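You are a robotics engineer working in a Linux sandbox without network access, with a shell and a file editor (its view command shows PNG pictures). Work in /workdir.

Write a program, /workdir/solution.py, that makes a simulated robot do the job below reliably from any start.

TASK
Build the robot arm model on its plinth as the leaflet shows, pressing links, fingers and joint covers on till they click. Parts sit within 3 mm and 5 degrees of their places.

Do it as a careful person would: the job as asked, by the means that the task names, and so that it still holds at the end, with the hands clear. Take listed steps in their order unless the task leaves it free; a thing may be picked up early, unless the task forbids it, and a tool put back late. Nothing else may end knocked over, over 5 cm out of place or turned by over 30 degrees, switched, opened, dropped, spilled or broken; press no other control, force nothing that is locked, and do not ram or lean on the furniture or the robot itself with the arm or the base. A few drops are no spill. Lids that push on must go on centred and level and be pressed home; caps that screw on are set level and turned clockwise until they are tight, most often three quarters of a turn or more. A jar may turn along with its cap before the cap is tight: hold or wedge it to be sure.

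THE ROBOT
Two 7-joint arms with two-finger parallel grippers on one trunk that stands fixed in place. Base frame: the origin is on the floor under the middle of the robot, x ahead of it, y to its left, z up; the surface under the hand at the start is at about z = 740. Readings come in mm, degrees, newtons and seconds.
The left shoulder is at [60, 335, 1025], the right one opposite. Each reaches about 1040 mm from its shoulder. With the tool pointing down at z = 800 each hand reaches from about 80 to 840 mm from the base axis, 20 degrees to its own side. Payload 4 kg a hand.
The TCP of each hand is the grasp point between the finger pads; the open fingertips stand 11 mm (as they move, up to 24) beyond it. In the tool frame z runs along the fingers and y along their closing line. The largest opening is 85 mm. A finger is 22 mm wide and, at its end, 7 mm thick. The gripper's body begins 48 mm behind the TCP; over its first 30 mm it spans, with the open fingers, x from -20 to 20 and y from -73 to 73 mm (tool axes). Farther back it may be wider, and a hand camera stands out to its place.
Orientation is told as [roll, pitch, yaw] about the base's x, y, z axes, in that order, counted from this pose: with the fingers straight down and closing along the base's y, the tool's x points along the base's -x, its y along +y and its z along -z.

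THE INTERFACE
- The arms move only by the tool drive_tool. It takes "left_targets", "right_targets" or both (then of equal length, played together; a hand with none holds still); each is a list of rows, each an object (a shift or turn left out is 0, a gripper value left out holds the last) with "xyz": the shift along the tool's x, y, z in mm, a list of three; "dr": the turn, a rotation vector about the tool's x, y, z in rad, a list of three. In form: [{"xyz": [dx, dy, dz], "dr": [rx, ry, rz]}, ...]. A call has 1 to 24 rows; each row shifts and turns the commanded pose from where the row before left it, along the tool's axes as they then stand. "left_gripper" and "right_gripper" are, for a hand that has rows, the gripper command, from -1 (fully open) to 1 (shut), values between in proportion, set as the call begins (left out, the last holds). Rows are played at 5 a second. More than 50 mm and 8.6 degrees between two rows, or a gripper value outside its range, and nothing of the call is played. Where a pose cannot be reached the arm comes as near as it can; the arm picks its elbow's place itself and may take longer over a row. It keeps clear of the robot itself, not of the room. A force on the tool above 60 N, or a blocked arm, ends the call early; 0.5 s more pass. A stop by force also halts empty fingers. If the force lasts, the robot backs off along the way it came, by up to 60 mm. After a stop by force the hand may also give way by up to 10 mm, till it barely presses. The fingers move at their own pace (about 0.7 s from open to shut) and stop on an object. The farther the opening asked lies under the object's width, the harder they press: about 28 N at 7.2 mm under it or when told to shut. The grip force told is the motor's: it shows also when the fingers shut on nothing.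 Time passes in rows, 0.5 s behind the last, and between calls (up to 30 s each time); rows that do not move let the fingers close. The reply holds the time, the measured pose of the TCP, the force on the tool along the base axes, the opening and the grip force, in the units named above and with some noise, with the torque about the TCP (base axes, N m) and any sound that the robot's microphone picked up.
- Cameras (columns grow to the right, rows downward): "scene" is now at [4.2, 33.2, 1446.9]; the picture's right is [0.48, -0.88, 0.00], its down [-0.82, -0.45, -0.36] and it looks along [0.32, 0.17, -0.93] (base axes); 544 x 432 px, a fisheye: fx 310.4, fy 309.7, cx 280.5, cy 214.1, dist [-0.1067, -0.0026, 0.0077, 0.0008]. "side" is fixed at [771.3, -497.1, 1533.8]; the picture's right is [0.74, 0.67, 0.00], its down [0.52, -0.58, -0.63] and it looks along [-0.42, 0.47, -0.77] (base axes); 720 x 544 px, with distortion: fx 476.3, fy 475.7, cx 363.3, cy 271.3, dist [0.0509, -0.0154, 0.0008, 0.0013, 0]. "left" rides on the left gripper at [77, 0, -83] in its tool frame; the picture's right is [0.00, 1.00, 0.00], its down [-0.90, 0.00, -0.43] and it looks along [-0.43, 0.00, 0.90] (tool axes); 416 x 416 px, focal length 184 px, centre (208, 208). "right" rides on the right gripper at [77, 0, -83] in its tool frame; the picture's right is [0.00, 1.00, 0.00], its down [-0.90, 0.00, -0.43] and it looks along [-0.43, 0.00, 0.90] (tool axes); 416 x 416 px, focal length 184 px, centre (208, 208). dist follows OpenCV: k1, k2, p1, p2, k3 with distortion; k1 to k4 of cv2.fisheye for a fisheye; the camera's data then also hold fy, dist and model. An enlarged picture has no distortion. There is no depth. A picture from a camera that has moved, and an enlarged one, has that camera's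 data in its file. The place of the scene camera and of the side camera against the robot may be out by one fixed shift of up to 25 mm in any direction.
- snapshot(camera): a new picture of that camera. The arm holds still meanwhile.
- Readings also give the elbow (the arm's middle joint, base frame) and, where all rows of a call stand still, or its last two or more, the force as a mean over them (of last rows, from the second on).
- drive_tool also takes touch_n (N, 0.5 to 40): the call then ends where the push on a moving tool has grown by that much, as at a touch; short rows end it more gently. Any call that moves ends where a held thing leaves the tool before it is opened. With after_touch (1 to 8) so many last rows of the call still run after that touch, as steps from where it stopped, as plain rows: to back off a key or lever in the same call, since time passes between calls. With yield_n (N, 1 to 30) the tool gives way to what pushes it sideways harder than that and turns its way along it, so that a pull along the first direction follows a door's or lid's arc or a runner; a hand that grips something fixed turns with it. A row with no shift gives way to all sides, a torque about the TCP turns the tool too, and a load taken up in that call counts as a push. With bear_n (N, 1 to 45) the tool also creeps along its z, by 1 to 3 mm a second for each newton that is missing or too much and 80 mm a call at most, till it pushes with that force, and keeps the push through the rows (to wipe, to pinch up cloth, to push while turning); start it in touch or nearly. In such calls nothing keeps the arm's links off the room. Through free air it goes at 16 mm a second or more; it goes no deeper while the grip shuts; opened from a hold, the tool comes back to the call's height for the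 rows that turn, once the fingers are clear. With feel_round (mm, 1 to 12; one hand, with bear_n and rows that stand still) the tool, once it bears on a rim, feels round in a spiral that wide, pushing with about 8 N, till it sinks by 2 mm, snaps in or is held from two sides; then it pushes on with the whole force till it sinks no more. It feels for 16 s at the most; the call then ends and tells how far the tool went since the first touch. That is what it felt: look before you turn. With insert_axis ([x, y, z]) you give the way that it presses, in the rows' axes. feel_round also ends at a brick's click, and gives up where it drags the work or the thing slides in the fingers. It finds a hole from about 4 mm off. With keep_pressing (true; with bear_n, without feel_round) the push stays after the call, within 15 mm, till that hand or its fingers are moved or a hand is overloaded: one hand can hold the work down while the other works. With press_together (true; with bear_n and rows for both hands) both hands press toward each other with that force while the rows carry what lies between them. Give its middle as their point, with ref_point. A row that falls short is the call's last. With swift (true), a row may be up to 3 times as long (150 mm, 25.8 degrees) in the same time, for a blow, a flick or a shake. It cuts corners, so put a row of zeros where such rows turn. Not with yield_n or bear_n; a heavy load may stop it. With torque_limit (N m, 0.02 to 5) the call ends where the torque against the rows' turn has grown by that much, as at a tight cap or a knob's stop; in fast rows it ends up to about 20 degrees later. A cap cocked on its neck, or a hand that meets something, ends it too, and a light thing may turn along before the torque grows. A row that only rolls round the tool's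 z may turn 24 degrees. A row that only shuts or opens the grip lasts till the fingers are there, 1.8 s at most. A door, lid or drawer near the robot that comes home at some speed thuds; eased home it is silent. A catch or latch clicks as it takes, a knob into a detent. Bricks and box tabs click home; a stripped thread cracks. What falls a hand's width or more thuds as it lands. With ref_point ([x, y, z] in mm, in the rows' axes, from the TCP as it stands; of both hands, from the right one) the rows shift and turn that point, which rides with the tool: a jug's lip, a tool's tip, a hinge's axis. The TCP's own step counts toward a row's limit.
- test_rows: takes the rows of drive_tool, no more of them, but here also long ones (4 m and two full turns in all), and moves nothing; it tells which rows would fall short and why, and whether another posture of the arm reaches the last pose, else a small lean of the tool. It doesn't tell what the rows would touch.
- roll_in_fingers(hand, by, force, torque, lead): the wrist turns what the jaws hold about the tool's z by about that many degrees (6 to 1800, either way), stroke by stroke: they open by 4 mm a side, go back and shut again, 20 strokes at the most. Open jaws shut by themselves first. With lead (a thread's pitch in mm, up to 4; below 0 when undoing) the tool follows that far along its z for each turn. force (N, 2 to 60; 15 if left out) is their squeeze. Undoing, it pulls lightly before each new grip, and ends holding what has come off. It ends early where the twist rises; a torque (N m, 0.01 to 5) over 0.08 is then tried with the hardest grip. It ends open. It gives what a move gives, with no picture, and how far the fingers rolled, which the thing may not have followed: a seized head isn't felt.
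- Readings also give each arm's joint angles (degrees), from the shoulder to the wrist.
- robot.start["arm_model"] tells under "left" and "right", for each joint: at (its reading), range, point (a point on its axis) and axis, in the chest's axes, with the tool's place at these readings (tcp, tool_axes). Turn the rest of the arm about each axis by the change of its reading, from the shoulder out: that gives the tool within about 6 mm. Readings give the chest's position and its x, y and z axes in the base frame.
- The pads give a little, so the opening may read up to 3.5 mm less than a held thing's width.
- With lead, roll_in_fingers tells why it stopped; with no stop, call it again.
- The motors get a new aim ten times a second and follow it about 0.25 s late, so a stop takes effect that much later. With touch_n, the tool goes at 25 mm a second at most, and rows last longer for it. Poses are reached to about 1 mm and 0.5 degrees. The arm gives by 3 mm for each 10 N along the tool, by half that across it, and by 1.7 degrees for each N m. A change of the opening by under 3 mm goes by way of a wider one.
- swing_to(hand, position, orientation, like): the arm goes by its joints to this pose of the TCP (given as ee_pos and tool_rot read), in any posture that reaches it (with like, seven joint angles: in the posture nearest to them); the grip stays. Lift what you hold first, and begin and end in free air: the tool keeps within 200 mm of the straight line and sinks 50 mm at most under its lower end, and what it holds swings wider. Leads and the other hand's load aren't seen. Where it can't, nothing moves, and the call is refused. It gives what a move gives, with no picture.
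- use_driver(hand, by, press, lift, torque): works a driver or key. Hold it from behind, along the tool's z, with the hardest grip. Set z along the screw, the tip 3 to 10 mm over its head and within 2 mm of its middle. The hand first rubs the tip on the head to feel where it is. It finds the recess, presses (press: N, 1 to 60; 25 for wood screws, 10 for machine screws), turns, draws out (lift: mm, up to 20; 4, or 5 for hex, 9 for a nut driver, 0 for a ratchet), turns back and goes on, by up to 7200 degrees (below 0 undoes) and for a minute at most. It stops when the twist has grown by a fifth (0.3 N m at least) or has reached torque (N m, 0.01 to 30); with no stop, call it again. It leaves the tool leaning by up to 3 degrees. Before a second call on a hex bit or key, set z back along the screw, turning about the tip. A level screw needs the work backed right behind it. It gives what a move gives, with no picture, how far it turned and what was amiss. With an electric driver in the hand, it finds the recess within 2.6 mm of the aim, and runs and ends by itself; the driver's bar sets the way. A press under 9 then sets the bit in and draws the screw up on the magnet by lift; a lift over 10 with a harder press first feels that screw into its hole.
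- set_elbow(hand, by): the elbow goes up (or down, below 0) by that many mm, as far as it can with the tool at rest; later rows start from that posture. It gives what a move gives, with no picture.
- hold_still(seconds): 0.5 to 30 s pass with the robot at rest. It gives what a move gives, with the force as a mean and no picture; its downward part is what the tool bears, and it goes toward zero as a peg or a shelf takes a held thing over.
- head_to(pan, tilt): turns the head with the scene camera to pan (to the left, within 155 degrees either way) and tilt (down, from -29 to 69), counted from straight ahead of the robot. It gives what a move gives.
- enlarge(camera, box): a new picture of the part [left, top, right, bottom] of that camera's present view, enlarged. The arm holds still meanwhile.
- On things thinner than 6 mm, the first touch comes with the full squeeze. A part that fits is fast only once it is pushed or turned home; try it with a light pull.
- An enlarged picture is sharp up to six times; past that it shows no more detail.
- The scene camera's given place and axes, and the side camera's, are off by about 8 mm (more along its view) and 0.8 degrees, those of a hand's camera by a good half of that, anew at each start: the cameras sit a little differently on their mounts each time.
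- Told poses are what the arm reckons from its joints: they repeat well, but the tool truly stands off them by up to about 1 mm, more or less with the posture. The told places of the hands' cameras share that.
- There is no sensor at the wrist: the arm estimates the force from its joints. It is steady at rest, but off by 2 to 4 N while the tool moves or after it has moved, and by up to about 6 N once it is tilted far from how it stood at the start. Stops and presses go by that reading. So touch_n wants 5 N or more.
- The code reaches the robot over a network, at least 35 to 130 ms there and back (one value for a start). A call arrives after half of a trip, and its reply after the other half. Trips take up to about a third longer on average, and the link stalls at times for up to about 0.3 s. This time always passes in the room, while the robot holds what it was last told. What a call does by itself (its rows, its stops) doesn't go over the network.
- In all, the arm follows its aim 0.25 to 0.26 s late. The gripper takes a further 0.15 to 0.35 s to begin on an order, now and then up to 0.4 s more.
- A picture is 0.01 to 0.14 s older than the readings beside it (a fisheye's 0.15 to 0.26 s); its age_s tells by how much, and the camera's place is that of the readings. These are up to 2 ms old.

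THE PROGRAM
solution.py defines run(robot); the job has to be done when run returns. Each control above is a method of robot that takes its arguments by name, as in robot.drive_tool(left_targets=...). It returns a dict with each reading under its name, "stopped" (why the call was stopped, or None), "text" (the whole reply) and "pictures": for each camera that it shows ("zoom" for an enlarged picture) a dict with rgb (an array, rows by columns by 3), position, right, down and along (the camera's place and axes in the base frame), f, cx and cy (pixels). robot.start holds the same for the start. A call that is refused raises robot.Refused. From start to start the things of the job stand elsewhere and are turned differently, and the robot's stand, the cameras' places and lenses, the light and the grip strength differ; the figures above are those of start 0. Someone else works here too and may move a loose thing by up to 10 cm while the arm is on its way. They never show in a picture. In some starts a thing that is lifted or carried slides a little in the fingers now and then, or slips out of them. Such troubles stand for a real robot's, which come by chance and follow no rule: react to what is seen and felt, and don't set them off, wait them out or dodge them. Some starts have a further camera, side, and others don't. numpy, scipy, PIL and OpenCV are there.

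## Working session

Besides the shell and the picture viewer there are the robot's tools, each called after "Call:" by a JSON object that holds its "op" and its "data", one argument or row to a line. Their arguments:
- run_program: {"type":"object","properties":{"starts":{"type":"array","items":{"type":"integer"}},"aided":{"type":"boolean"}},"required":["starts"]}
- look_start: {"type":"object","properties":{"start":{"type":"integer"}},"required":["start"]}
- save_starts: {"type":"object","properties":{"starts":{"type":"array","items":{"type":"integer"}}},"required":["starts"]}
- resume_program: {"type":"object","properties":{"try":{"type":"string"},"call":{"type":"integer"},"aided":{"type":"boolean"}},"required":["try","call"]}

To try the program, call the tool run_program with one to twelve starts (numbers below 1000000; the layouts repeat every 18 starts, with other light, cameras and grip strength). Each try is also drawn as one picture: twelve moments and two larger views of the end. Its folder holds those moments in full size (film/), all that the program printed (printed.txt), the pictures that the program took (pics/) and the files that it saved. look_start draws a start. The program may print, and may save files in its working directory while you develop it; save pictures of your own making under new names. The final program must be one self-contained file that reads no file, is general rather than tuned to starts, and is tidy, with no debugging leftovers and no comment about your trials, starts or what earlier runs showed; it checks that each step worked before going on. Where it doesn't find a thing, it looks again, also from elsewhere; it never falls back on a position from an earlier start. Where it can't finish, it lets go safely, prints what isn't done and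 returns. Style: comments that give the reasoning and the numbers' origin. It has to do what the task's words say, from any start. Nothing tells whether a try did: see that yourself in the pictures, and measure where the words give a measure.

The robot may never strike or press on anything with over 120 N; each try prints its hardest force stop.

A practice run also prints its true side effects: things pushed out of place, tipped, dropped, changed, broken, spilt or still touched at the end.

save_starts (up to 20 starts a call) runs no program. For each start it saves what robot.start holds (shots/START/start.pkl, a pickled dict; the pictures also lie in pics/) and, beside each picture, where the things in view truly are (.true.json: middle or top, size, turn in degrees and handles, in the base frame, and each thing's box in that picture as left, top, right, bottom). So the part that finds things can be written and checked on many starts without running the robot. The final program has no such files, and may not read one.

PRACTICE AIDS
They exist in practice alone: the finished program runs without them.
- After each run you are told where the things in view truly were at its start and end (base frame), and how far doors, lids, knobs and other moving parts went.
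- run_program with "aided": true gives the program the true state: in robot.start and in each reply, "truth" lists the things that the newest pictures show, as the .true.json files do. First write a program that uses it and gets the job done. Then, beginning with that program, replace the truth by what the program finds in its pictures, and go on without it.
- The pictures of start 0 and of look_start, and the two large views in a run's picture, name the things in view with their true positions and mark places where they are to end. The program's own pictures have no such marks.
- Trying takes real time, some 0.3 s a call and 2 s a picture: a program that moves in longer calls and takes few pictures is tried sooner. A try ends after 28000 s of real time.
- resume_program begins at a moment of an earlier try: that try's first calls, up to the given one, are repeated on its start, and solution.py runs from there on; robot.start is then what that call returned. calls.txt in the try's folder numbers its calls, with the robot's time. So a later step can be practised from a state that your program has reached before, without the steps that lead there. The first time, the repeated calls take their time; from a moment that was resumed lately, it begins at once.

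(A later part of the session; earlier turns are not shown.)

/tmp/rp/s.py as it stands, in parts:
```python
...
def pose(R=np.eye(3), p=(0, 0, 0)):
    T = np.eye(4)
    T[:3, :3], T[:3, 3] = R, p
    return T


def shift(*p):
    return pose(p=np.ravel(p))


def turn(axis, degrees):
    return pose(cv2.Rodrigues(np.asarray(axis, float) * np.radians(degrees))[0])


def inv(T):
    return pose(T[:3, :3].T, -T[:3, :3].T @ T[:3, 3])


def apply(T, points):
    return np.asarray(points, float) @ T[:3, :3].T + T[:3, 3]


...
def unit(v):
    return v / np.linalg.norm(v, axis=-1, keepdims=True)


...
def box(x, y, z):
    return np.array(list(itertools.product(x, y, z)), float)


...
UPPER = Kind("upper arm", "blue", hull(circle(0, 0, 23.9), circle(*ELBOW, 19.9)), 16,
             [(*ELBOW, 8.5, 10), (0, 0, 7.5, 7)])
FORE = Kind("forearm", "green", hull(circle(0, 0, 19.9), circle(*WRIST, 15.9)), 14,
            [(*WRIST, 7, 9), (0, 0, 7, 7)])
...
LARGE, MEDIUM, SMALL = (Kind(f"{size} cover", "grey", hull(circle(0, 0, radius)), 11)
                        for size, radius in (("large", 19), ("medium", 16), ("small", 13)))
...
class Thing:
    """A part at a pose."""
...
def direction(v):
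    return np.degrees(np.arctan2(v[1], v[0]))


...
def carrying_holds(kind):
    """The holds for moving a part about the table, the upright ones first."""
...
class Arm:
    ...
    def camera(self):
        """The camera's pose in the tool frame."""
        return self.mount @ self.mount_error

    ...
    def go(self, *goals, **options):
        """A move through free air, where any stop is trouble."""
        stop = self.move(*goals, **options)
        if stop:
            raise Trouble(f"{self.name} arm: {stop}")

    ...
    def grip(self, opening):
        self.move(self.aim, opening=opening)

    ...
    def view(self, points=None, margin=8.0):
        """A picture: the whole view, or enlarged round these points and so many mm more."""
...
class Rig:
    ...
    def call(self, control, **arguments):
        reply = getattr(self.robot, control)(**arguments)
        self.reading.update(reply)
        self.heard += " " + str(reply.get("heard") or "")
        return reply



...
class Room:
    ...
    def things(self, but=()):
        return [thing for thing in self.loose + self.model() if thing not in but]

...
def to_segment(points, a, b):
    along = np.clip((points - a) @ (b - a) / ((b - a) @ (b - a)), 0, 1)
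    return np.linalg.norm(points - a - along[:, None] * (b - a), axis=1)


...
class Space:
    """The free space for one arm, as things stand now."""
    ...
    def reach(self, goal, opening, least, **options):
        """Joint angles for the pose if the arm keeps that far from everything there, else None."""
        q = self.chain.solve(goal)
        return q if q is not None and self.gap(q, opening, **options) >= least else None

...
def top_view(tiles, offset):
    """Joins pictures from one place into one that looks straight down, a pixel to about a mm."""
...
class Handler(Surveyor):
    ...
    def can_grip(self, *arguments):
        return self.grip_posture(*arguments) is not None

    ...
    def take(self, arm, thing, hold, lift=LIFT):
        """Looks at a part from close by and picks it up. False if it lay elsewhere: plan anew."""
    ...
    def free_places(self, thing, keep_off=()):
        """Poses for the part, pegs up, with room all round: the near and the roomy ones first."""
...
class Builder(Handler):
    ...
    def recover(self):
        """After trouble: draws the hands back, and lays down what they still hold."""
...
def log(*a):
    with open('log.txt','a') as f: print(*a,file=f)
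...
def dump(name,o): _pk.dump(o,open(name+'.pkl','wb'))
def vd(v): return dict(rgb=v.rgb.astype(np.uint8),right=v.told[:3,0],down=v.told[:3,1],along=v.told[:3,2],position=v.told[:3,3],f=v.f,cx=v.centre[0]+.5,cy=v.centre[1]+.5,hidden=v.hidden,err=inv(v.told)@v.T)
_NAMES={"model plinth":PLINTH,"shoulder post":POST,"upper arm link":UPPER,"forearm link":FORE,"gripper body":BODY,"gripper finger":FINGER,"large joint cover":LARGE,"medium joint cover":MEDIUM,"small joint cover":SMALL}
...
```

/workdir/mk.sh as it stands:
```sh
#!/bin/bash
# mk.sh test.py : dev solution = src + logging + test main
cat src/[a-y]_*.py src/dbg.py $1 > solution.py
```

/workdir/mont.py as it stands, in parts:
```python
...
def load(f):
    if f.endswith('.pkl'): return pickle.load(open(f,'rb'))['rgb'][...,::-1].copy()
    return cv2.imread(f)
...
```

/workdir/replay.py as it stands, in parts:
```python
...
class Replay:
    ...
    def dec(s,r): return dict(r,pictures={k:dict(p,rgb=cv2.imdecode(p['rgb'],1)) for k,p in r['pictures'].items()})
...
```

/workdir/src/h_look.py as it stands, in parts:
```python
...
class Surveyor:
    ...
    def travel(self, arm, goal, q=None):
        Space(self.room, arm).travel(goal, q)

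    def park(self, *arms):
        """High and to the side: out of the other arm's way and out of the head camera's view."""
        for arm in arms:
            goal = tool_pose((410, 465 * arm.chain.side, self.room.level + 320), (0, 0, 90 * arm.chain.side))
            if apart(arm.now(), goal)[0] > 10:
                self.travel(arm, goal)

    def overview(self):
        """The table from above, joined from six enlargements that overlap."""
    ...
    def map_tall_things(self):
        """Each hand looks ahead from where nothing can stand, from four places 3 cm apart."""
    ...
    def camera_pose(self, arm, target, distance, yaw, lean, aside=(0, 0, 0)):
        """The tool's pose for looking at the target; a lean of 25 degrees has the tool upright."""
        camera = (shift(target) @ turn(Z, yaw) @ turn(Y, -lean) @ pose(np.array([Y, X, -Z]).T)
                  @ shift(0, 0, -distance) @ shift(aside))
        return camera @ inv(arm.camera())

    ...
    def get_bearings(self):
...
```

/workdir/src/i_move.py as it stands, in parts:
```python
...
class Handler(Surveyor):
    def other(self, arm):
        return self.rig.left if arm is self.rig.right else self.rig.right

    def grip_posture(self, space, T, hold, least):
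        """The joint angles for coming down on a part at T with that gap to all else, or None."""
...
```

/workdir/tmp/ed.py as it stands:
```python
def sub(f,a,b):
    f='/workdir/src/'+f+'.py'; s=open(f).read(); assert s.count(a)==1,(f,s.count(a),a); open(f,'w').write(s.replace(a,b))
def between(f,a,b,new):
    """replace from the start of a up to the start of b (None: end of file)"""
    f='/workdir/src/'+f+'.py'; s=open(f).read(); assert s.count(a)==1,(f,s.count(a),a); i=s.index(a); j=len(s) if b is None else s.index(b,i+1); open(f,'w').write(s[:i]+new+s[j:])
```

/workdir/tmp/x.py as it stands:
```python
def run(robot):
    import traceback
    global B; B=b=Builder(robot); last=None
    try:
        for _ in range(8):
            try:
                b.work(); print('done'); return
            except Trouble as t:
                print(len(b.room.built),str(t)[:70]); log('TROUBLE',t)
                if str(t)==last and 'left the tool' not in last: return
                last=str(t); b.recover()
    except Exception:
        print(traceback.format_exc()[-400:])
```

Call:
{"op": "run_program", "data": {
  "starts": [4,0,1,3,7,8,9,10],
  "aided": true
}}

```text
start 4: the program ran to its end; ended at 1089 s after 623 calls; force stops 0; side effects: none; picture: runs/018_start4/film.png
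truly, at the start (base frame, mm): model plinth middle [675.0, 89.0, 753.0], turned -35.0 degrees; shoulder post middle [731.0, 231.0, 755.0], turned 33.0 degrees; upper arm link middle [349.0, 223.0, 753.0], turned 144.0 degrees; forearm link middle [594.0, 325.0, 752.0], turned -172.0 degrees; gripper body middle [599.0, -42.0, 751.0], turned -132.0 degrees; gripper finger middle [907.0, 11.0, 746.0], turned -40.0 degrees; gripper finger middle [786.0, -281.0, 746.0], turned 154.0 degrees; large joint cover middle [508.0, 203.0, 746.0], turned -101.0 degrees; medium joint cover middle [689.0, -75.0, 746.0], turned 68.0 degrees; small joint cover middle [933.0, -83.0, 746.0], turned -24.0 degrees
truly, at the end (base frame, mm): model plinth middle [541.0, 70.0, 753.0], turned 180.0 degrees; shoulder post middle [559.0, 51.0, 795.0], turned 180.0 degrees; upper arm link middle [575.0, 71.0, 862.0], turned 180.0 degrees; forearm link middle [543.0, 87.0, 918.0], turned 180.0 degrees; gripper body middle [487.0, 101.0, 915.0], turned 180.0 degrees; gripper finger middle [504.0, 109.0, 877.0], turned 180.0 degrees; gripper finger middle [470.0, 109.0, 877.0], turned 180.0 degrees; large joint cover middle [560.0, 78.0, 817.0], turned -10.0 degrees; medium joint cover middle [595.0, 95.0, 909.0], turned 0.0 degrees; small joint cover middle [487.0, 110.0, 929.0], turned -179.0 degrees
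done

start 0: the program ran to its end; ended at 1241 s after 660 calls; force stops 0; side effects: none; picture: runs/018_start0/film.png
truly, at the start (base frame, mm): model plinth middle [476.0, 7.0, 753.0], turned -89.0 degrees; shoulder post middle [599.0, -57.0, 755.0], turned 15.0 degrees; upper arm link middle [349.0, 302.0, 753.0], turned -47.0 degrees; forearm link middle [330.0, 85.0, 752.0], turned -136.0 degrees; gripper body middle [302.0, -147.0, 751.0], turned 51.0 degrees; gripper finger middle [690.0, -250.0, 746.0], turned -21.0 degrees; gripper finger middle [346.0, -299.0, 746.0], turned -86.0 degrees; large joint cover middle [250.0, -321.0, 746.0], turned 21.0 degrees; medium joint cover middle [457.0, -121.0, 746.0], turned 99.0 degrees; small joint cover middle [481.0, -234.0, 746.0], turned -62.0 degrees; robot model leaflet middle [765.0, 7.0, 873.0], turned -92.0 degrees
truly, at the end (base frame, mm): model plinth middle [519.0, -10.0, 753.0], turned -180.0 degrees; shoulder post middle [537.0, -29.0, 795.0], turned -180.0 degrees; upper arm link middle [553.0, -10.0, 861.0], turned -180.0 degrees; forearm link middle [521.0, 7.0, 918.0], turned -180.0 degrees; gripper body middle [465.0, 20.0, 915.0], turned -180.0 degrees; gripper finger middle [448.0, 28.0, 877.0], turned -180.0 degrees; gripper finger middle [482.0, 28.0, 877.0], turned -180.0 degrees; large joint cover middle [537.0, -2.0, 817.0], turned 179.0 degrees; medium joint cover middle [573.0, 15.0, 909.0], turned 13.0 degrees; small joint cover middle [465.0, 30.0, 929.0], turned -177.0 degrees; orange t-shirt middle [453.0, -516.0, 756.0], its own corners (two of the hem, then the upper outer ends) [[313.0, -607.0, 742.0], [425.0, -479.0, 741.0], [474.0, -484.0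, 745.0], [256.0, -537.0, 749.0]], the middle of its top edge [442.0, -410.0, 743.0], 33% lying open
0 right arm: stopped in row 4 (right hand): the held thing left the tool
3 left arm: stopped (left hand): the held thing left the tool; the comma
4 the finger slipped out of the fingers
5 right arm: stopped (right hand): the held thing left the tool; the com
done

start 1: the program ran to its end; ended at 993 s after 593 calls; force stops 0; side effects: none; picture: runs/018_start1/film.png
truly, at the start (base frame, mm): model plinth middle [545.0, 96.0, 753.0], turned -144.0 degrees; shoulder post middle [352.0, 45.0, 755.0], turned -103.0 degrees; upper arm link middle [451.0, 333.0, 753.0], turned 135.0 degrees; forearm link middle [603.0, 377.0, 752.0], turned -77.0 degrees; gripper body middle [444.0, -94.0, 751.0], turned -165.0 degrees; gripper finger middle [620.0, -180.0, 746.0], turned -99.0 degrees; gripper finger middle [375.0, -99.0, 746.0], turned 156.0 degrees; large joint cover middle [303.0, -154.0, 746.0], turned -119.0 degrees; medium joint cover middle [409.0, 204.0, 746.0], turned -33.0 degrees; small joint cover middle [507.0, -201.0, 746.0], turned 164.0 degrees; orange t-shirt middle [503.0, -416.0, 756.0], its own corners (two of the hem, then the upper outer ends) [[363.0, -507.0, 742.0], [474.0, -379.0, 741.0], [523.0, -384.0, 745.0], [305.0, -437.0, 749.0]], the middle of its top edge [492.0, -310.0, 743.0], 33% lying open
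truly, at the end (base frame, mm): model plinth middle [540.0, 30.0, 753.0], turned -180.0 degrees; shoulder post middle [558.0, 10.0, 795.0], turned -180.0 degrees; upper arm link middle [574.0, 30.0, 862.0], turned -180.0 degrees; forearm link middle [541.0, 47.0, 918.0], turned -180.0 degrees; gripper body middle [485.0, 60.0, 915.0], turned -180.0 degrees; gripper finger middle [468.0, 68.0, 877.0], turned -180.0 degrees; gripper finger middle [502.0, 68.0, 877.0], turned -180.0 degrees; large joint cover middle [558.0, 37.0, 817.0], turned -1.0 degrees; medium joint cover middle [593.0, 54.0, 909.0], turned -176.0 degrees; small joint cover middle [485.0, 69.0, 930.0], turned 1.0 degrees; orange t-shirt middle [503.0, -416.0, 756.0], its own corners (two of the hem, then the upper outer ends) [[363.0, -507.0, 742.0], [474.0, -379.0, 741.0], [523.0, -384.0, 745.0], [305.0, -437.0, 749.0]], the middle of its top edge [492.0, -310.0, 743.0], 33% lying open
5 right arm: stopped (right hand): the held thing left the tool; the com
6 left arm: stopped (left hand): the held thing left the tool; the comma
7 left arm: stopped (left hand): the held thing left the tool; the comma
done

start 3: the program ran to its end; ended at 711 s after 412 calls; force stops 0; side effects: none; picture: runs/018_start3/film.png
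truly, at the start (base frame, mm): model plinth middle [404.0, 156.0, 753.0], turned -7.0 degrees; shoulder post middle [554.0, 282.0, 755.0], turned 106.0 degrees; upper arm link middle [402.0, 315.0, 753.0], turned -108.0 degrees; forearm link middle [589.0, 115.0, 752.0], turned -23.0 degrees; gripper body middle [331.0, -24.0, 751.0], turned 166.0 degrees; gripper finger middle [687.0, -317.0, 746.0], turned 57.0 degrees; gripper finger middle [601.0, -21.0, 746.0], turned -161.0 degrees; large joint cover middle [448.0, -150.0, 746.0], turned 110.0 degrees; medium joint cover middle [532.0, -213.0, 746.0], turned -158.0 degrees; small joint cover middle [451.0, -364.0, 746.0], turned 112.0 degrees; robot model leaflet middle [809.0, 39.0, 873.0], turned -96.0 degrees
truly, at the end (base frame, mm): model plinth middle [501.0, -31.0, 753.0], turned -180.0 degrees; shoulder post middle [519.0, -50.0, 795.0], turned -180.0 degrees; upper arm link middle [534.0, -30.0, 861.0], turned -180.0 degrees; forearm link middle [502.0, -14.0, 918.0], turned -180.0 degrees; gripper body middle [446.0, 0.0, 915.0], turned -180.0 degrees; gripper finger middle [463.0, 8.0, 877.0], turned -180.0 degrees; gripper finger middle [601.0, -21.0, 746.0], turned -161.0 degrees; large joint cover middle [448.0, -150.0, 746.0], turned 110.0 degrees; medium joint cover middle [532.0, -213.0, 746.0], turned -158.0 degrees; small joint cover middle [451.0, -364.0, 746.0], turned 112.0 degrees; orange t-shirt middle [503.0, -566.0, 756.0], its own corners (two of the hem, then the upper outer ends) [[363.0, -657.0, 742.0], [474.0, -529.0, 741.0], [523.0, -534.0, 745.0], [305.0, -587.0, 749.0]], the middle of its top edge [492.0, -460.0, 743.0], 33% lying open
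4 no hand can move the finger to a good place
5 the outer finger is not to be seen
5 the outer finger is not to be seen

start 7: the program ran to its end; ended at 1069 s after 584 calls; force stops 0; side effects: none; picture: runs/018_start7/film.png
truly, at the start (base frame, mm): model plinth middle [545.0, -38.0, 753.0], turned -99.0 degrees; shoulder post middle [391.0, 17.0, 755.0], turned -59.0 degrees; upper arm link middle [416.0, 212.0, 753.0], turned 138.0 degrees; forearm link middle [644.0, 104.0, 752.0], turned -180.0 degrees; gripper body middle [362.0, -93.0, 751.0], turned -94.0 degrees; gripper finger middle [458.0, -428.0, 746.0], turned -48.0 degrees; gripper finger middle [434.0, -163.0, 746.0], turned -179.0 degrees; large joint cover middle [497.0, -249.0, 746.0], turned 151.0 degrees; medium joint cover middle [695.0, -31.0, 746.0], turned -122.0 degrees; small joint cover middle [683.0, -289.0, 746.0], turned -157.0 degrees
truly, at the end (base frame, mm): model plinth middle [519.0, -50.0, 753.0], turned -179.0 degrees; shoulder post middle [538.0, -69.0, 795.0], turned -179.0 degrees; upper arm link middle [553.0, -50.0, 862.0], turned -179.0 degrees; forearm link middle [521.0, -33.0, 918.0], turned -179.0 degrees; gripper body middle [464.0, -20.0, 916.0], turned -180.0 degrees; gripper finger middle [447.0, -13.0, 878.0], turned -180.0 degrees; gripper finger middle [481.0, -12.0, 877.0], turned -179.0 degrees; large joint cover middle [538.0, -43.0, 817.0], turned 2.0 degrees; medium joint cover middle [572.0, -25.0, 909.0], turned -3.0 degrees; small joint cover middle [464.0, -11.0, 930.0], turned -2.0 degrees; orange t-shirt middle [553.0, -616.0, 756.0], its own corners (two of the hem, then the upper outer ends) [[413.0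, -707.0, 742.0], [525.0, -579.0, 741.0], [574.0, -584.0, 745.0], [356.0, -637.0, 749.0]], the middle of its top edge [542.0, -510.0, 743.0], 33% lying open
done

start 8: the program ran to its end; ended at 1072 s after 610 calls; force stops 0; side effects: none; picture: runs/018_start8/film.png
truly, at the start (base frame, mm): model plinth middle [636.0, -1.0, 753.0], turned 146.0 degrees; shoulder post middle [389.0, -86.0, 755.0], turned -55.0 degrees; upper arm link middle [431.0, 335.0, 753.0], turned -110.0 degrees; forearm link middle [615.0, 214.0, 752.0], turned 119.0 degrees; gripper body middle [623.0, -182.0, 751.0], turned 71.0 degrees; gripper finger middle [591.0, -290.0, 746.0], turned 167.0 degrees; gripper finger middle [429.0, -361.0, 746.0], turned 23.0 degrees; large joint cover middle [412.0, -247.0, 746.0], turned 94.0 degrees; medium joint cover middle [501.0, -4.0, 746.0], turned 78.0 degrees; small joint cover middle [408.0, -173.0, 746.0], turned -70.0 degrees; orange t-shirt middle [553.0, -516.0, 756.0], its own corners (two of the hem, then the upper outer ends) [[413.0, -607.0, 742.0], [525.0, -479.0, 741.0], [574.0, -484.0, 745.0], [356.0, -537.0, 749.0]], the middle of its top edge [542.0, -410.0, 743.0], 33% lying open
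truly, at the end (base frame, mm): model plinth middle [521.0, 9.0, 753.0], turned 180.0 degrees; shoulder post middle [539.0, -10.0, 795.0], turned 180.0 degrees; upper arm link middle [554.0, 10.0, 862.0], turned 180.0 degrees; forearm link middle [521.0, 26.0, 918.0], turned 180.0 degrees; gripper body middle [466.0, 40.0, 916.0], turned 180.0 degrees; gripper finger middle [483.0, 48.0, 877.0], turned 180.0 degrees; gripper finger middle [449.0, 48.0, 877.0], turned 180.0 degrees; large joint cover middle [539.0, 17.0, 817.0], turned 23.0 degrees; medium joint cover middle [574.0, 34.0, 909.0], turned 171.0 degrees; small joint cover middle [466.0, 49.0, 930.0], turned -175.0 degrees; orange t-shirt middle [553.0, -516.0, 756.0], its own corners (two of the hem, then the upper outer ends) [[413.0, -607.0, 742.0], [525.0, -479.0, 741.0], [574.0, -484.0, 745.0], [356.0, -537.0, 749.0]], the middle of its top edge [542.0, -410.0, 743.0], 33% lying open
done

start 9: the program ran to its end; ended at 1100 s after 607 calls; force stops 0; side effects: none; picture: runs/018_start9/film.png
truly, at the start (base frame, mm): model plinth middle [558.0, -155.0, 753.0], turned -88.0 degrees; shoulder post middle [415.0, 25.0, 755.0], turned -136.0 degrees; upper arm link middle [483.0, 283.0, 753.0], turned 33.0 degrees; forearm link middle [720.0, 263.0, 752.0], turned 94.0 degrees; gripper body middle [415.0, -333.0, 751.0], turned -170.0 degrees; gripper finger middle [432.0, -129.0, 746.0], turned -58.0 degrees; gripper finger middle [607.0, 121.0, 746.0], turned -59.0 degrees; large joint cover middle [400.0, -207.0, 746.0], turned 111.0 degrees; medium joint cover middle [717.0, -199.0, 746.0], turned 111.0 degrees; small joint cover middle [536.0, -318.0, 746.0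], turned 23.0 degrees; orange t-shirt middle [553.0, -516.0, 756.0], its own corners (two of the hem, then the upper outer ends) [[413.0, -607.0, 742.0], [525.0, -479.0, 741.0], [574.0, -484.0, 745.0], [356.0, -537.0, 749.0]], the middle of its top edge [542.0, -410.0, 743.0], 33% lying open; robot model leaflet middle [875.0, -46.0, 873.0], turned -89.0 degrees
truly, at the end (base frame, mm): model plinth middle [580.0, -11.0, 753.0], turned -180.0 degrees; shoulder post middle [599.0, -30.0, 795.0], turned -180.0 degrees; upper arm link middle [614.0, -10.0, 862.0], turned -180.0 degrees; forearm link middle [581.0, 7.0, 917.0], turned -180.0 degrees; gripper body middle [525.0, 20.0, 914.0], turned -180.0 degrees; gripper finger middle [543.0, 28.0, 876.0], turned -180.0 degrees; gripper finger middle [509.0, 28.0, 875.0], turned -180.0 degrees; large joint cover middle [599.0, -3.0, 817.0], turned 5.0 degrees; medium joint cover middle [633.0, 14.0, 909.0], turned 5.0 degrees; small joint cover middle [525.0, 29.0, 928.0], turned 179.0 degrees; orange t-shirt middle [553.0, -516.0, 756.0], its own corners (two of the hem, then the upper outer ends) [[413.0, -607.0, 742.0], [525.0, -479.0, 741.0], [574.0, -484.0, 745.0], [356.0, -537.0, 749.0]], the middle of its top edge [542.0, -410.0, 743.0], 33% lying open
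done

start 10: the program ran to its end; ended at 731 s after 434 calls; force stops 0; side effects: none; picture: runs/018_start10/film.png
truly, at the start (base frame, mm): model plinth middle [575.0, -44.0, 753.0], turned -46.0 degrees; shoulder post middle [401.0, 25.0, 755.0], turned 52.0 degrees; upper arm link middle [374.0, 239.0, 753.0], turned 42.0 degrees; forearm link middle [661.0, 142.0, 752.0], turned -160.0 degrees; gripper body middle [325.0, -137.0, 751.0], turned -26.0 degrees; gripper finger middle [653.0, -171.0, 746.0], turned -89.0 degrees; gripper finger middle [568.0, -367.0, 746.0], turned 101.0 degrees; large joint cover middle [565.0, -282.0, 746.0], turned -74.0 degrees; medium joint cover middle [670.0, -274.0, 746.0], turned 48.0 degrees; small joint cover middle [417.0, -232.0, 746.0], turned -84.0 degrees; orange t-shirt middle [503.0, -566.0, 756.0], its own corners (two of the hem, then the upper outer ends) [[363.0, -657.0, 742.0], [474.0, -529.0, 741.0], [523.0, -534.0, 745.0], [305.0, -587.0, 749.0]], the middle of its top edge [492.0, -460.0, 743.0], 33% lying open; robot model leaflet middle [821.0, -138.0, 873.0], turned -88.0 degrees
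truly, at the end (base frame, mm): model plinth middle [540.0, -70.0, 753.0], turned 180.0 degrees; shoulder post middle [558.0, -89.0, 795.0], turned 180.0 degrees; upper arm link middle [573.0, -70.0, 862.0], turned 180.0 degrees; forearm link middle [541.0, -53.0, 917.0], turned 180.0 degrees; gripper body middle [485.0, -40.0, 914.0], turned 180.0 degrees; gripper finger middle [502.0, -32.0, 876.0], turned 180.0 degrees; gripper finger middle [475.0, -213.0, 766.0], turned 100.0 degrees; large joint cover middle [565.0, -282.0, 746.0], turned -74.0 degrees; medium joint cover middle [670.0, -274.0, 746.0], turned 48.0 degrees; small joint cover middle [417.0, -232.0, 746.0], turned -84.0 degrees; orange t-shirt middle [503.0, -566.0, 756.0], its own corners (two of the hem, then the upper outer ends) [[363.0, -657.0, 742.0], [474.0, -529.0, 741.0], [523.0, -534.0, 745.0], [305.0, -587.0, 749.0]], the middle of its top edge [492.0, -460.0, 743.0], 33% lying open
2 left arm: stopped (left hand): the held thing left the tool; the comma
4 the finger slipped out of the fingers
5 left arm: stopped (left hand): the held thing left the tool; the comma
5 the outer finger is not to be seen
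5 the outer finger is not to be seen
```

```bash
cd /workdir; cat > tmp/slips.py <<'E'
import sys,pickle,glob,numpy as np
from scipy.spatial.transform import Rotation
for r in sys.argv[1:]:
    recs=[]
    with open(r+'/rec.pkl','rb') as f:
        while True:
            try: c,a,x=pickle.load(f)
            except EOFError: break
            if isinstance(x,dict): x['pictures']=list(x['pictures']); recs.append((c,a,x))
    held={'left':None,'right':None}; n=0
    for i,(c,a,x) in enumerate(recs):
        for h in held:
            w=x[h+'_grip_width']
            if a.get(h+'_gripper')==1 and w>5: held[h]=(x['time'],w,x[h+'_ee_pos']); n+=1
            elif held[h] and ('left the tool' in (x.get('stopped') or '') or w<3):
                t,w0,p=held[h]; R=Rotation.from_euler('xyz',x[h+'_tool_rot'],degrees=True).as_matrix()
                print(r[5:],'#',i,h,'grip',n,'w',w0,'after %.1f-%.1f s'%(recs[i-1][2]['time']-t,x['time']-t),c,'from',np.round(p),'at',np.round(x[h+'_ee_pos']),'tilt',round(np.degrees(np.arccos(R[2,2]))),'w',w,x[h+'_gripper_force'],x.get('heard'))
                held[h]=None
            elif h+'_gripper' in a: held[h]=None
E
python3 tmp/slips.py runs/01[3-8]_*; grep -v '^   #' runs/018_start3/log.txt | tail -22 | cut -c1-260; grep -h "^LOOK" runs/01[78]*/log.txt | awk '{for(i=1;i<=NF;i++) if($i=="moved" && $(i+1)>9) print}' | cut -c1-120
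```

```text
MODEL 1 0.85 [501.07 -32.94 738.74] [ 2.22 -0.07] -179.96 TRUTH d [ 0.3 -0.1  0.2] yaw -180.0 tilt 92
STEP inner finger
TROUBLE no hand can move the finger to a good place
SURVEY [('finger', 692.0, -318.0), ('large cover', 450.0, -150.0), ('medium cover', 535.0, -212.0), ('small cover', 454.0, -364.0)] MISSING ['finger'] 1 1
STEP inner finger
CARRY finger right 270 0 [ 691.93 -317.73  745.7 ] -> [ 595.   -150.    745.71] 45
LOOK finger 22 [ 687.06 -317.61  745.71] 57.0 moved 5.0 TRUTH d [ 0.1 -0.6 -0.3] yaw 57.0 tilt 0
LOOK finger 22 [ 595.85 -149.6   745.71] 102.7 moved 0.7 TRUTH d [ 0.9 -0.6 -0.3] yaw 103.0 tilt 0
LOOK finger 22 [ 594.99 -150.08  745.71] 102.6 moved 1.0 TRUTH d [-0.  -1.1 -0.3] yaw 103.0 tilt 0
LOAD finger 0.96 [-2.   -0.21  2.86] [-0.05  5.1  -0.15] TRUTH d [ 0.5  0.  -1. ] yaw -179.0 tilt 95
LOAD finger 0.98 [ 0.59 -0.02 -0.36] [-0.    0.09 -0.04] TRUTH d [-0.1 -0.4  0.3] yaw -179.0 tilt 95
MODEL 4 0.95 [501.44 -32.89 738.87] [2.32 0.08] 179.87 TRUTH d [0.3 0.4 0.1] yaw -180.0 tilt 92
PRESS -4.0 short 4.3 push 1.7 [] side [-0.33  0.42  4.28]
PRESS -1.0 short 1.0 push 1.8 [] side [-0.13  0.28  0.98]
PRESS 0.5 short 0.2 push 3.2 [] side [-0.23  0.55  0.17]
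PRESS 2.0 short -1.1 push 6.0 ['snap'] side [-0.14  0.65 -1.14]
MODEL 1 0.93 [501.34 -32.87 738.92] [ 2.39 -0.01] 179.95 TRUTH d [ 0.4 -1.  -0.1] yaw -180.0 tilt 92
STEP outer finger
TROUBLE the outer finger is not to be seen
SURVEY [('large cover', 450.0, -150.0), ('medium cover', 535.0, -213.0), ('small cover', 454.0, -364.0)] MISSING ['finger'] 1 1
STEP outer finger
TROUBLE the outer finger is not to be seen
LOOK gripper body 130 [345.03 -63.84 746.  ] 108.4 moved 69.8 TRUTH d [ 0.  -0.8 -1. ] yaw 108.0 tilt 0Traceback (most recent call last):
  File "/workdir/tmp/slips.py", line 13, in <module>
    w=x[h+'_grip_width']
      ~^^^^^^^^^^^^^^^^^
KeyError: 'left_grip_width'
```

```bash
cd /workdir && sed -i "s/if isinstance(x,dict): x/if isinstance(x,dict) and 'left_grip_width' in x: x/" tmp/slips.py; python3 tmp/slips.py runs/01[3-8]_*
```

```text
013_start0 # 59 right grip 1 w 19.5 after 0.0-1.4 s drive_tool from [521.  26. 776.] at [520.  26. 822.] tilt 0 w 0.0 22.5 None
014_start1 # 84 left grip 2 w 51.5 after 7.7-12.5 s swing_to from [375.  40. 765.] at [450. 165. 892.] tilt 72 w 0.0 27.3 None
015_start1 # 82 left grip 2 w 51.5 after 0.0-2.3 s drive_tool from [374.  40. 766.] at [374.  40. 811.] tilt 15 w 0.0 27.0 None
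015_start1 # 135 left grip 4 w 47.9 after 1.4-4.0 s swing_to from [469. 370. 766.] at [469. 369. 863.] tilt 15 w 0.0 28.3 None
018_start0 # 73 right grip 1 w 51.5 after 0.0-2.3 s drive_tool from [595. -42. 763.] at [595. -42. 808.] tilt 0 w 0.0 18.0 None
018_start0 # 234 left grip 7 w 60.8 after 7.6-11.1 s swing_to from [ 303. -146.  762.] at [306. -11. 952.] tilt 68 w 0.0 20.1 thud
018_start0 # 282 left grip 9 w 17.9 after 0.0-1.4 s drive_tool from [ 360. -298.  766.] at [ 360. -298.  811.] tilt 0 w 0.0 21.8 None
018_start0 # 334 right grip 11 w 17.9 after 1.4-3.7 s swing_to from [ 691. -245.  769.] at [ 655. -227.  813.] tilt 20 w 0.0 22.6 thud
018_start1 # 256 right grip 7 w 17.9 after 1.1-2.3 s swing_to from [ 629. -182.  766.] at [ 618. -166.  811.] tilt 0 w 0.0 31.4 None
018_start1 # 324 left grip 10 w 26.0 after 7.8-11.8 s swing_to from [ 507. -200.  765.] at [ 489. -113.  928.] tilt 23 w 0.0 29.3 thud
018_start1 # 378 left grip 12 w 31.9 after 1.1-7.0 s swing_to from [408. 204. 766.] at [438. 183. 834.] tilt 20 w 0.0 31.4 None
018_start10 # 159 left grip 4 w 39.5 after 1.4-2.8 s swing_to from [703. 167. 764.] at [703. 166. 809.] tilt 0 w 0.0 26.0 None
018_start10 # 241 right grip 7 w 17.8 after 1.1-3.8 s swing_to from [ 663. -171.  766.] at [ 529. -200.  812.] tilt 0 w 0.0 28.1 None
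018_start10 # 317 left grip 11 w 17.8 after 6.3-8.1 s swing_to from [ 531. -204.  766.] at [ 553. -115.  968.] tilt 5 w 0.0 26.0 None
```

```bash
cd /workdir && grep -n -A12 "TROUBLE left" runs/018_start10/log.txt | tail -16 | cut -c1-230; python3 - <<'E'
from replay import *
from lib import *
R=Replay('runs/018_start10')
idx=[i for i,x in enumerate(R.recs) if x[0]=='enlarge' and x[1]['camera']=='scene'][-6:]
print(idx,[t for t in R.recs[idx[-2]][2]['truth'] if 'finger' in t['name']])
top=top_view([R.dec(R.recs[i][2])['pictures']['zoom'] for i in idx],np.zeros(3))
cv2.imwrite('tmp/a.png',cv2.resize(top.rgb[250:800,350:1050,::-1],None,fx=1.4,fy=1.4))
E
```

```text
204-   #231 395.3 drive l 1 {'left_gripper': -0.31} [709.5, 169.6, 834.9] [0.0, -0.1, 33.4] F [-0.3, -0.2, 1.9] w 55.6 0.0 q [1, 66, -43, 44, 39, 80, 116]  
205-LOOK forearm 22 [668.15 144.18 746.86] -158.3 moved 0.4 TRUTH d [ 0.1  0.2 -0.6] yaw -158.0 tilt 0
206-   #233 396.9 drive l 4  [709.5, 169.5, 782.7] [0.0, -0.1, 33.4] F [-0.7, 1.0, -0.1] w 55.6 0.0 q [1, 70, -42, 47, 40, 74, 115]  
207-   #234 398.4 drive l 2 {'touch_n': 9} [709.2, 169.3, 764.5] [0.0, 0.0, 33.4] F [0.4, -1.9, -0.5] w 55.6 0.1 q [1, 71, -41, 48, 41, 72, 115]  
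--
400:TROUBLE left arm: stopped (left hand): the held thing left the tool; the commanded pose is now the measured one
401-   #419 720.5 drive l 1 {'left_gripper': 0.2} [550.7, -118.4, 965.5] [-4.5, 0.8, 13.3] F [0.1, 0.2, -2.0] w 33.9 0.2 q [29, 57, -44, 38, 33, 89, 112]  
402-   #420 722.1 drive l 5  [550.3, -114.5, 1015.5] [-4.6, 0.8, 13.3] F [0.3, -0.1, -1.6] w 33.9 0.1 q [32, 56, -43, 29, 33, 97, 115]  
403-   #421 725.0 swing l 0  [592.0, 231.5, 1078.1] [-5.5, 0.8, 47.5] F [0.2, 2.4, 0.5] w 33.9 0.0 q [-13, 35, -44, 61, 21, 87, 108]  
404-   #422 727.7 swing l 0  [410.1, 465.0, 1059.7] [0.0, 0.0, 90.1] F [0.8, 0.8, -0.3] w 33.9 0.1 q [-55, 13, -43, 92, 9, 78, 101]  
405-SURVEY [('small cover', 418.0, -232.0), ('large cover', 565.0, -280.0), ('medium cover', 669.0, -272.0)] MISSING ['finger'] 1 1
406-STEP outer finger
407-TROUBLE the outer finger is not to be seen
408-SURVEY [('small cover', 418.0, -232.0), ('large cover', 565.0, -280.0), ('medium cover', 669.0, -272.0)] MISSING ['finger'] 1 1
409-STEP outer finger
410-TROUBLE the outer finger is not to be seen
[429, 430, 431, 432, 433, 434] [{'name': 'gripper finger', 'centre': [502.0, -32.0, 876.0], 'size': [18.0, 53.0, 12.0], 'yaw': 180.0, 'tilt': 92, 'foot_top_z': [850.0, 903.0]}, {'name': 'gripper finger', 'centre': [475.0, -213.0, 766.0], 'size': [18.0, 53.0, 12.0], 'yaw': 100.0, 'tilt': 90, 'foot_top_z': [740.0, 793.0]}][ WARN:0@1.299] global loadsave.cpp:1063 imwrite_ Unsupported depth image for selected encoder is fallbacked to CV_8U.
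```

View /workdir/tmp/a.png

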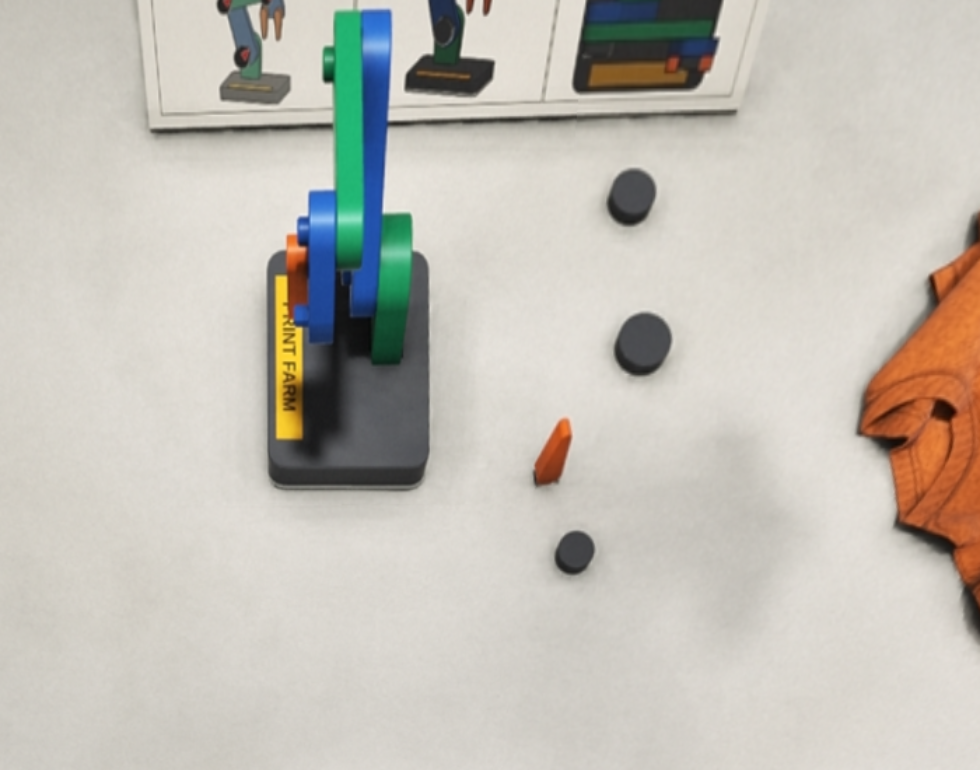

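```bash
cd /workdir
cat >> src/h_look.py <<'E'

    def views_of(self, spot, radius):
        """Pictures of a spot from four sides, taken from well over whatever may stand there."""
        room, choices = self.room, []
        points = room.points()
        points = points[points[:, 2] > spot[2] + 12]
        for arm in self.arms:
            space, poses = Space(room, arm, alone=True), []
            for lean, yaw in itertools.product((35, 52, -20), range(0, 360, 30)):
                T = self.camera_pose(arm, spot, 290 if lean > 40 else 240, yaw, lean)
                eye = (T @ arm.camera())[:3, 3]
                if to_segment(points, spot, eye).min(initial=99) > 12 and (q := space.reach(T, 85, 25)) is not None:
                    poses.append((unit(eye - spot), T, q))
            chosen = poses[:1]
            while 0 < len(chosen) < 4:
                chosen.append(min(poses, key=lambda new: max(new[0] @ old[0] for old in chosen)))
            if chosen:
                choices.append((np.var([way for way, _, _ in chosen], axis=0).sum(), arm, chosen))
        if not choices:
            return []
        _, arm, chosen = max(choices, key=lambda choice: choice[0])
        self.park(self.other(arm))
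        views = []
        for _, T, q in sorted(chosen, key=lambda pose: pose[2][6]):
            self.travel(arm, T, q)
            arm.go(arm.aim, opening=85)
            views.append(arm.view(spot[None], radius))
        return views

    def other(self, arm):
        return self.rig.left if arm is self.rig.right else self.rig.right
E
cat > tmp/e1.py <<'E'
from ed import *
sub('i_move','''    def other(self, arm):
        return self.rig.left if arm is self.rig.right else self.rig.right

''','')
E
cd tmp && python3 e1.py && cd .. && cat > tmp/scatter.py <<'E'
def drop(b,thing,rng,mode):
    """dev: picks a part and lets it fall turned."""
    room=b.room; kind=thing.kind
    holds=[h for h in carrying_holds(kind) if (abs(h.lean)==35)==(mode=='down') and abs(h.lean) in (0,35)]
    for arm,hold in sorted(itertools.product(b.arms,holds),key=lambda _:rng.random()):
        S=Space(room,arm,but=[thing],alone=True)
        if not b.can_grip(S,thing.T,hold,6): continue
        if mode=='plinth': spots=[apply(room.plinth.T,(rng.uniform(-60,60),rng.uniform(-50,20),0)) for _ in range(20)]
        else: spots=[apply(T,kind.middle) for T in b.free_places(thing)[:60:3]]
        for spot in spots:
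            for _ in range(25):
                R=turn(Z,rng.uniform(0,360))@turn(X,dict(down=rng.uniform(135,150),side=rng.uniform(80,100),plinth=rng.choice([0,90]))[mode])@turn(Z,rng.choice([0,90,180,270])+(0 if kind not in (UPPER,FORE) else -direction(kind.middle)))
                T=shift(spot[0],spot[1],room.level+rng.uniform(90,130))@R@shift(-kind.middle)
                q=S.reach(T@hold.G,85,14,load=Thing(kind,inv(hold.G)))
                if q is None: continue
                if not b.take(arm,thing,hold): return None
                b.travel(arm,T@hold.G,q); arm.grip(85); arm.load=None
                arm.go(shift(0,0,70)@arm.aim@shift(0,0,-50)); b.park(arm)
                return spot
def truly(b,kind,spot):
    b.rig.call('snapshot',camera='scene')
    tr=[t for t in b.rig.truth if _NAMES.get(t['name']) is kind]
    return min(tr,key=lambda t:np.linalg.norm(spot-t['centre'])) if tr else None
E
cat tmp/scatter.py - > tmp/x2.py <<'E'
def run(robot):
    import traceback
    global B; B=b=Builder(robot); room=b.room
    rng=np.random.default_rng(int(abs(robot.start['left_ee_pos'][0])*10))
    b.park(*b.arms); b.map_tall_things(); b.get_bearings()
    for n,thing in enumerate(sorted(room.loose,key=lambda t:-t.kind.radius)):
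        try:
            mode='plinth' if thing.kind is MEDIUM else rng.choice(['down','side'])
            spot=drop(b,thing,rng,mode)
            if spot is None: log('NODROP',thing.kind.name,mode); continue
            t=truly(b,thing.kind,spot); log('DROP',thing.kind.name,mode,spot,t)
            c=np.array(t['centre'])
            guess=np.r_[c[:2]+rng.uniform(-10,10,2),room.level+12]
            views=b.views_of(guess,thing.kind.radius+35)
            dump('ex%d'%n,dict(views=[vd(v) for v in views],kind=thing.kind.name,truth=t,spot=guess,level=room.level,things=[(o.kind.name,o.T) for o in room.things()]))
            if mode!='plinth':
                room.low.append(c+box(*[(-thing.kind.radius,thing.kind.radius)]*2,(-10,t['foot_top_z'][1]-c[2] if 'foot_top_z' in t else 20)))
            b.park(*b.arms)
        except Trouble as e:
            log('TROUBLE',e); b.recover(); b.park(*b.arms)
        except Exception: print(traceback.format_exc()[-300:]); return
    top=b.overview(); dump('top',dict(view=vd(top),truth=b.rig.truth,tall=room.tall,plinth=room.plinth.T,level=room.level))
E
./mk.sh tmp/x2.py && python3 -c "import solution"
```

```text
(no output)
```

Call:
{"op": "run_program", "data": {
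  "starts": [2,6,8],
  "aided": true
}}

```text
start 2: the program crashed; ended at 243 s after 121 calls; force stops 0; side effects: model fore is still touched; picture: runs/019_start2/film.png
truly, at the start (base frame, mm): model plinth middle [422.0, -190.0, 753.0], turned -13.0 degrees; shoulder post middle [366.0, 27.0, 755.0], turned -58.0 degrees; upper arm link middle [354.0, 208.0, 753.0], turned 105.0 degrees; forearm link middle [549.0, 48.0, 752.0], turned -82.0 degrees; gripper body middle [284.0, -123.0, 751.0], turned -179.0 degrees; gripper finger middle [493.0, -320.0, 746.0], turned -3.0 degrees; gripper finger middle [524.0, -59.0, 746.0], turned 97.0 degrees; large joint cover middle [611.0, -354.0, 746.0], turned 173.0 degrees; medium joint cover middle [552.0, -220.0, 746.0], turned -100.0 degrees; small joint cover middle [450.0, -77.0, 746.0], turned -59.0 degrees; robot model leaflet middle [769.0, -88.0, 873.0], turned -85.0 degrees
truly, at the end (base frame, mm): model plinth middle [422.0, -190.0, 753.0], turned -13.0 degrees; shoulder post middle [366.0, 27.0, 755.0], turned -58.0 degrees; upper arm link middle [354.0, 208.0, 753.0], turned 105.0 degrees; forearm link middle [549.0, 89.0, 883.0], turned -58.0 degrees; gripper body middle [284.0, -123.0, 751.0], turned -179.0 degrees; gripper finger middle [493.0, -320.0, 746.0], turned -3.0 degrees; gripper finger middle [524.0, -59.0, 746.0], turned 97.0 degrees; large joint cover middle [611.0, -354.0, 746.0], turned 173.0 degrees; medium joint cover middle [552.0, -220.0, 746.0], turned -100.0 degrees; small joint cover middle [450.0, -77.0, 746.0], turned -59.0 degrees; robot model leaflet middle [769.0, -88.0, 873.0], turned -85.0 degrees; orange t-shirt middle [453.0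, -616.0, 756.0], its own corners (two of the hem, then the upper outer ends) [[313.0, -707.0, 742.0], [425.0, -579.0, 741.0], [474.0, -584.0, 745.0], [256.0, -637.0, 749.0]], the middle of its top edge [442.0, -510.0, 743.0], 33% lying open
Traceback (most recent call last):
  File "solution.py", line 1780, in run
    spot=drop(b,thing,rng,mode)
  File "solution.py", line 1765, in drop
    b.travel(arm,T@hold.G,q); arm.grip(85); arm.load=None
    ~~~~~~~~^^^^^^^^^^^^^^^^
  File "solution.py", line 1060, in travel
    Space(self.room, arm).travel(goal, q)
    ~~~~~~~~~~~~~~~~~~~~~~~~~~~~^^^^^^^^^
  File "solution.py", line 844, in travel
    self.arm.swing(self.chain.forward(k)[0], k)
    ~~~~~~~~~~~~~~^^^^^^^^^^^^^^^^^^^^^^^^^^^^^
  File "solution.py", line 623, in swing
    raise Trouble(f"{self.name} arm: {refusal}") from None
<run_path>.Trouble: left arm: it found no way there; nothing moved

During handling of the above exception, another exception occurred:

Traceback (most recent call last):
  File "solution.py", line 1791, in run
    log('TROUBLE',e); b.recover(); b.park(*b.arms)
                      ~~~~~~~~~^^
  File "solution.py", line 1693, in recover
    T = next(T for T in self.handy_places(thing) if self.can_grip(space, T, arm.hold, 8))
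  File "solution.py", line 1693, in <genexpr>
    T = next(T for T in self.handy_places(thing) if self.can_grip(space, T, arm.hold, 8))
                        ~~~~~~~~~~~~~~~~~^^^^^^^
  File "solution.py", line 1514, in handy_places
    model = self.whole_model(self.site)
  File "solution.py", line 1462, in whole_model
    return [Thing(PLINTH, T), *(Thing(step.kind, T @ step.seat) for step in STEPS)]
           ^^^^^^^^^^^^^^^^^^^^^^^^^^^^^^^^^^^^^^^^^^^^^^^^^^^^^^^^^^^^^^^^^^^^^^^^
  File "solution.py", line 1462, in <genexpr>
    return [Thing(PLINTH, T), *(Thing(step.kind, T @ step.seat) for step in STEPS)]
                                                 ~~^~~~~~~~~~~
ValueError: matmul: Input operand 0 does not have enough dimensions (has 0, gufunc core with signature (n?,k),(k,m?)->(n?,m?) requires 1)

start 6: the program ran to its end; ended at 404 s after 174 calls; force stops 0; side effects: none; picture: runs/019_start6/film.png
truly, at the start (base frame, mm): model plinth middle [462.0, 119.0, 753.0], turned 30.0 degrees; shoulder post middle [288.0, 94.0, 755.0], turned -128.0 degrees; upper arm link middle [340.0, 304.0, 753.0], turned 13.0 degrees; forearm link middle [532.0, 295.0, 752.0], turned 86.0 degrees; gripper body middle [274.0, -55.0, 751.0], turned 110.0 degrees; gripper finger middle [386.0, -149.0, 746.0], turned -136.0 degrees; gripper finger middle [394.0, -285.0, 746.0], turned 143.0 degrees; large joint cover middle [528.0, -100.0, 746.0], turned 9.0 degrees; medium joint cover middle [623.0, -100.0, 746.0], turned -135.0 degrees; small joint cover middle [590.0, -192.0, 746.0], turned -45.0 degrees; robot model leaflet middle [768.0, 112.0, 873.0], turned -90.0 degrees
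truly, at the end (base frame, mm): model plinth middle [462.0, 119.0, 753.0], turned 30.0 degrees; shoulder post middle [290.0, 92.0, 755.0], turned -129.0 degrees; upper arm link middle [340.0, 304.0, 753.0], turned 13.0 degrees; forearm link middle [494.0, 274.0, 752.0], turned -108.0 degrees; gripper body middle [274.0, -55.0, 751.0], turned 110.0 degrees; gripper finger middle [386.0, -149.0, 746.0], turned -136.0 degrees; gripper finger middle [394.0, -285.0, 746.0], turned 143.0 degrees; large joint cover middle [528.0, -100.0, 746.0], turned 9.0 degrees; medium joint cover middle [522.0, 95.0, 772.0], turned 110.0 degrees; small joint cover middle [590.0, -192.0, 746.0], turned -45.0 degrees; orange t-shirt middle [453.0, -516.0, 756.0], its own corners (two of the hem, then the upper outer ends) [[313.0, -607.0, 742.0], [424.0, -479.0, 741.0], [473.0, -484.0, 745.0], [255.0, -537.0, 749.0]], the middle of its top edge [442.0, -410.0, 743.0], 33% lying open

start 8: the program crashed; ended at 228 s after 125 calls; force stops 0; side effects: model fore is still touched; picture: runs/019_start8/film.png
truly, at the start (base frame, mm): model plinth middle [636.0, -1.0, 753.0], turned 146.0 degrees; shoulder post middle [389.0, -86.0, 755.0], turned -55.0 degrees; upper arm link middle [431.0, 335.0, 753.0], turned -110.0 degrees; forearm link middle [615.0, 214.0, 752.0], turned 119.0 degrees; gripper body middle [623.0, -182.0, 751.0], turned 71.0 degrees; gripper finger middle [591.0, -290.0, 746.0], turned 167.0 degrees; gripper finger middle [429.0, -361.0, 746.0], turned 23.0 degrees; large joint cover middle [412.0, -247.0, 746.0], turned 94.0 degrees; medium joint cover middle [501.0, -4.0, 746.0], turned 78.0 degrees; small joint cover middle [408.0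, -173.0, 746.0], turned -70.0 degrees; orange t-shirt middle [553.0, -516.0, 756.0], its own corners (two of the hem, then the upper outer ends) [[413.0, -607.0, 742.0], [525.0, -479.0, 741.0], [574.0, -484.0, 745.0], [356.0, -537.0, 749.0]], the middle of its top edge [542.0, -410.0, 743.0], 33% lying open
truly, at the end (base frame, mm): model plinth middle [636.0, -1.0, 753.0], turned 146.0 degrees; shoulder post middle [389.0, -86.0, 755.0], turned -55.0 degrees; upper arm link middle [431.0, 335.0, 753.0], turned -110.0 degrees; forearm link middle [614.0, 325.0, 879.0], turned 145.0 degrees; gripper body middle [623.0, -182.0, 751.0], turned 71.0 degrees; gripper finger middle [591.0, -290.0, 746.0], turned 167.0 degrees; gripper finger middle [429.0, -361.0, 746.0], turned 23.0 degrees; large joint cover middle [412.0, -247.0, 746.0], turned 94.0 degrees; medium joint cover middle [501.0, -4.0, 746.0], turned 78.0 degrees; small joint cover middle [408.0, -173.0, 746.0], turned -70.0 degrees; orange t-shirt middle [553.0, -516.0, 756.0], its own corners (two of the hem, then the upper outer ends) [[413.0, -607.0, 742.0], [525.0, -479.0, 741.0], [574.0, -484.0, 745.0], [356.0, -537.0, 749.0]], the middle of its top edge [542.0, -410.0, 743.0], 33% lying open; robot model leaflet middle [867.0, 128.0, 873.0], turned -91.0 degrees
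Traceback (most recent call last):
  File "solution.py", line 1780, in run
    spot=drop(b,thing,rng,mode)
  File "solution.py", line 1765, in drop
    b.travel(arm,T@hold.G,q); arm.grip(85); arm.load=None
    ~~~~~~~~^^^^^^^^^^^^^^^^
  File "solution.py", line 1060, in travel
    Space(self.room, arm).travel(goal, q)
    ~~~~~~~~~~~~~~~~~~~~~~~~~~~~^^^^^^^^^
  File "solution.py", line 844, in travel
    self.arm.swing(self.chain.forward(k)[0], k)
    ~~~~~~~~~~~~~~^^^^^^^^^^^^^^^^^^^^^^^^^^^^^
  File "solution.py", line 623, in swing
    raise Trouble(f"{self.name} arm: {refusal}") from None
<run_path>.Trouble: left arm: it found no way there; nothing moved

During handling of the above exception, another exception occurred:

Traceback (most recent call last):
  File "solution.py", line 1791, in run
    log('TROUBLE',e); b.recover(); b.park(*b.arms)
                      ~~~~~~~~~^^
  File "solution.py", line 1693, in recover
    T = next(T for T in self.handy_places(thing) if self.can_grip(space, T, arm.hold, 8))
  File "solution.py", line 1693, in <genexpr>
    T = next(T for T in self.handy_places(thing) if self.can_grip(space, T, arm.hold, 8))
                        ~~~~~~~~~~~~~~~~~^^^^^^^
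  File "solution.py", line 1514, in handy_places
    model = self.whole_model(self.site)
  File "solution.py", line 1462, in whole_model
    return [Thing(PLINTH, T), *(Thing(step.kind, T @ step.seat) for step in STEPS)]
           ^^^^^^^^^^^^^^^^^^^^^^^^^^^^^^^^^^^^^^^^^^^^^^^^^^^^^^^^^^^^^^^^^^^^^^^^
  File "solution.py", line 1462, in <genexpr>
    return [Thing(PLINTH, T), *(Thing(step.kind, T @ step.seat) for step in STEPS)]
                                                 ~~^~~~~~~~~~~
ValueError: matmul: Input operand 0 does not have enough dimensions (has 0, gufunc core with signature (n?,k),(k,m?)->(n?,m?) requires 1)
```

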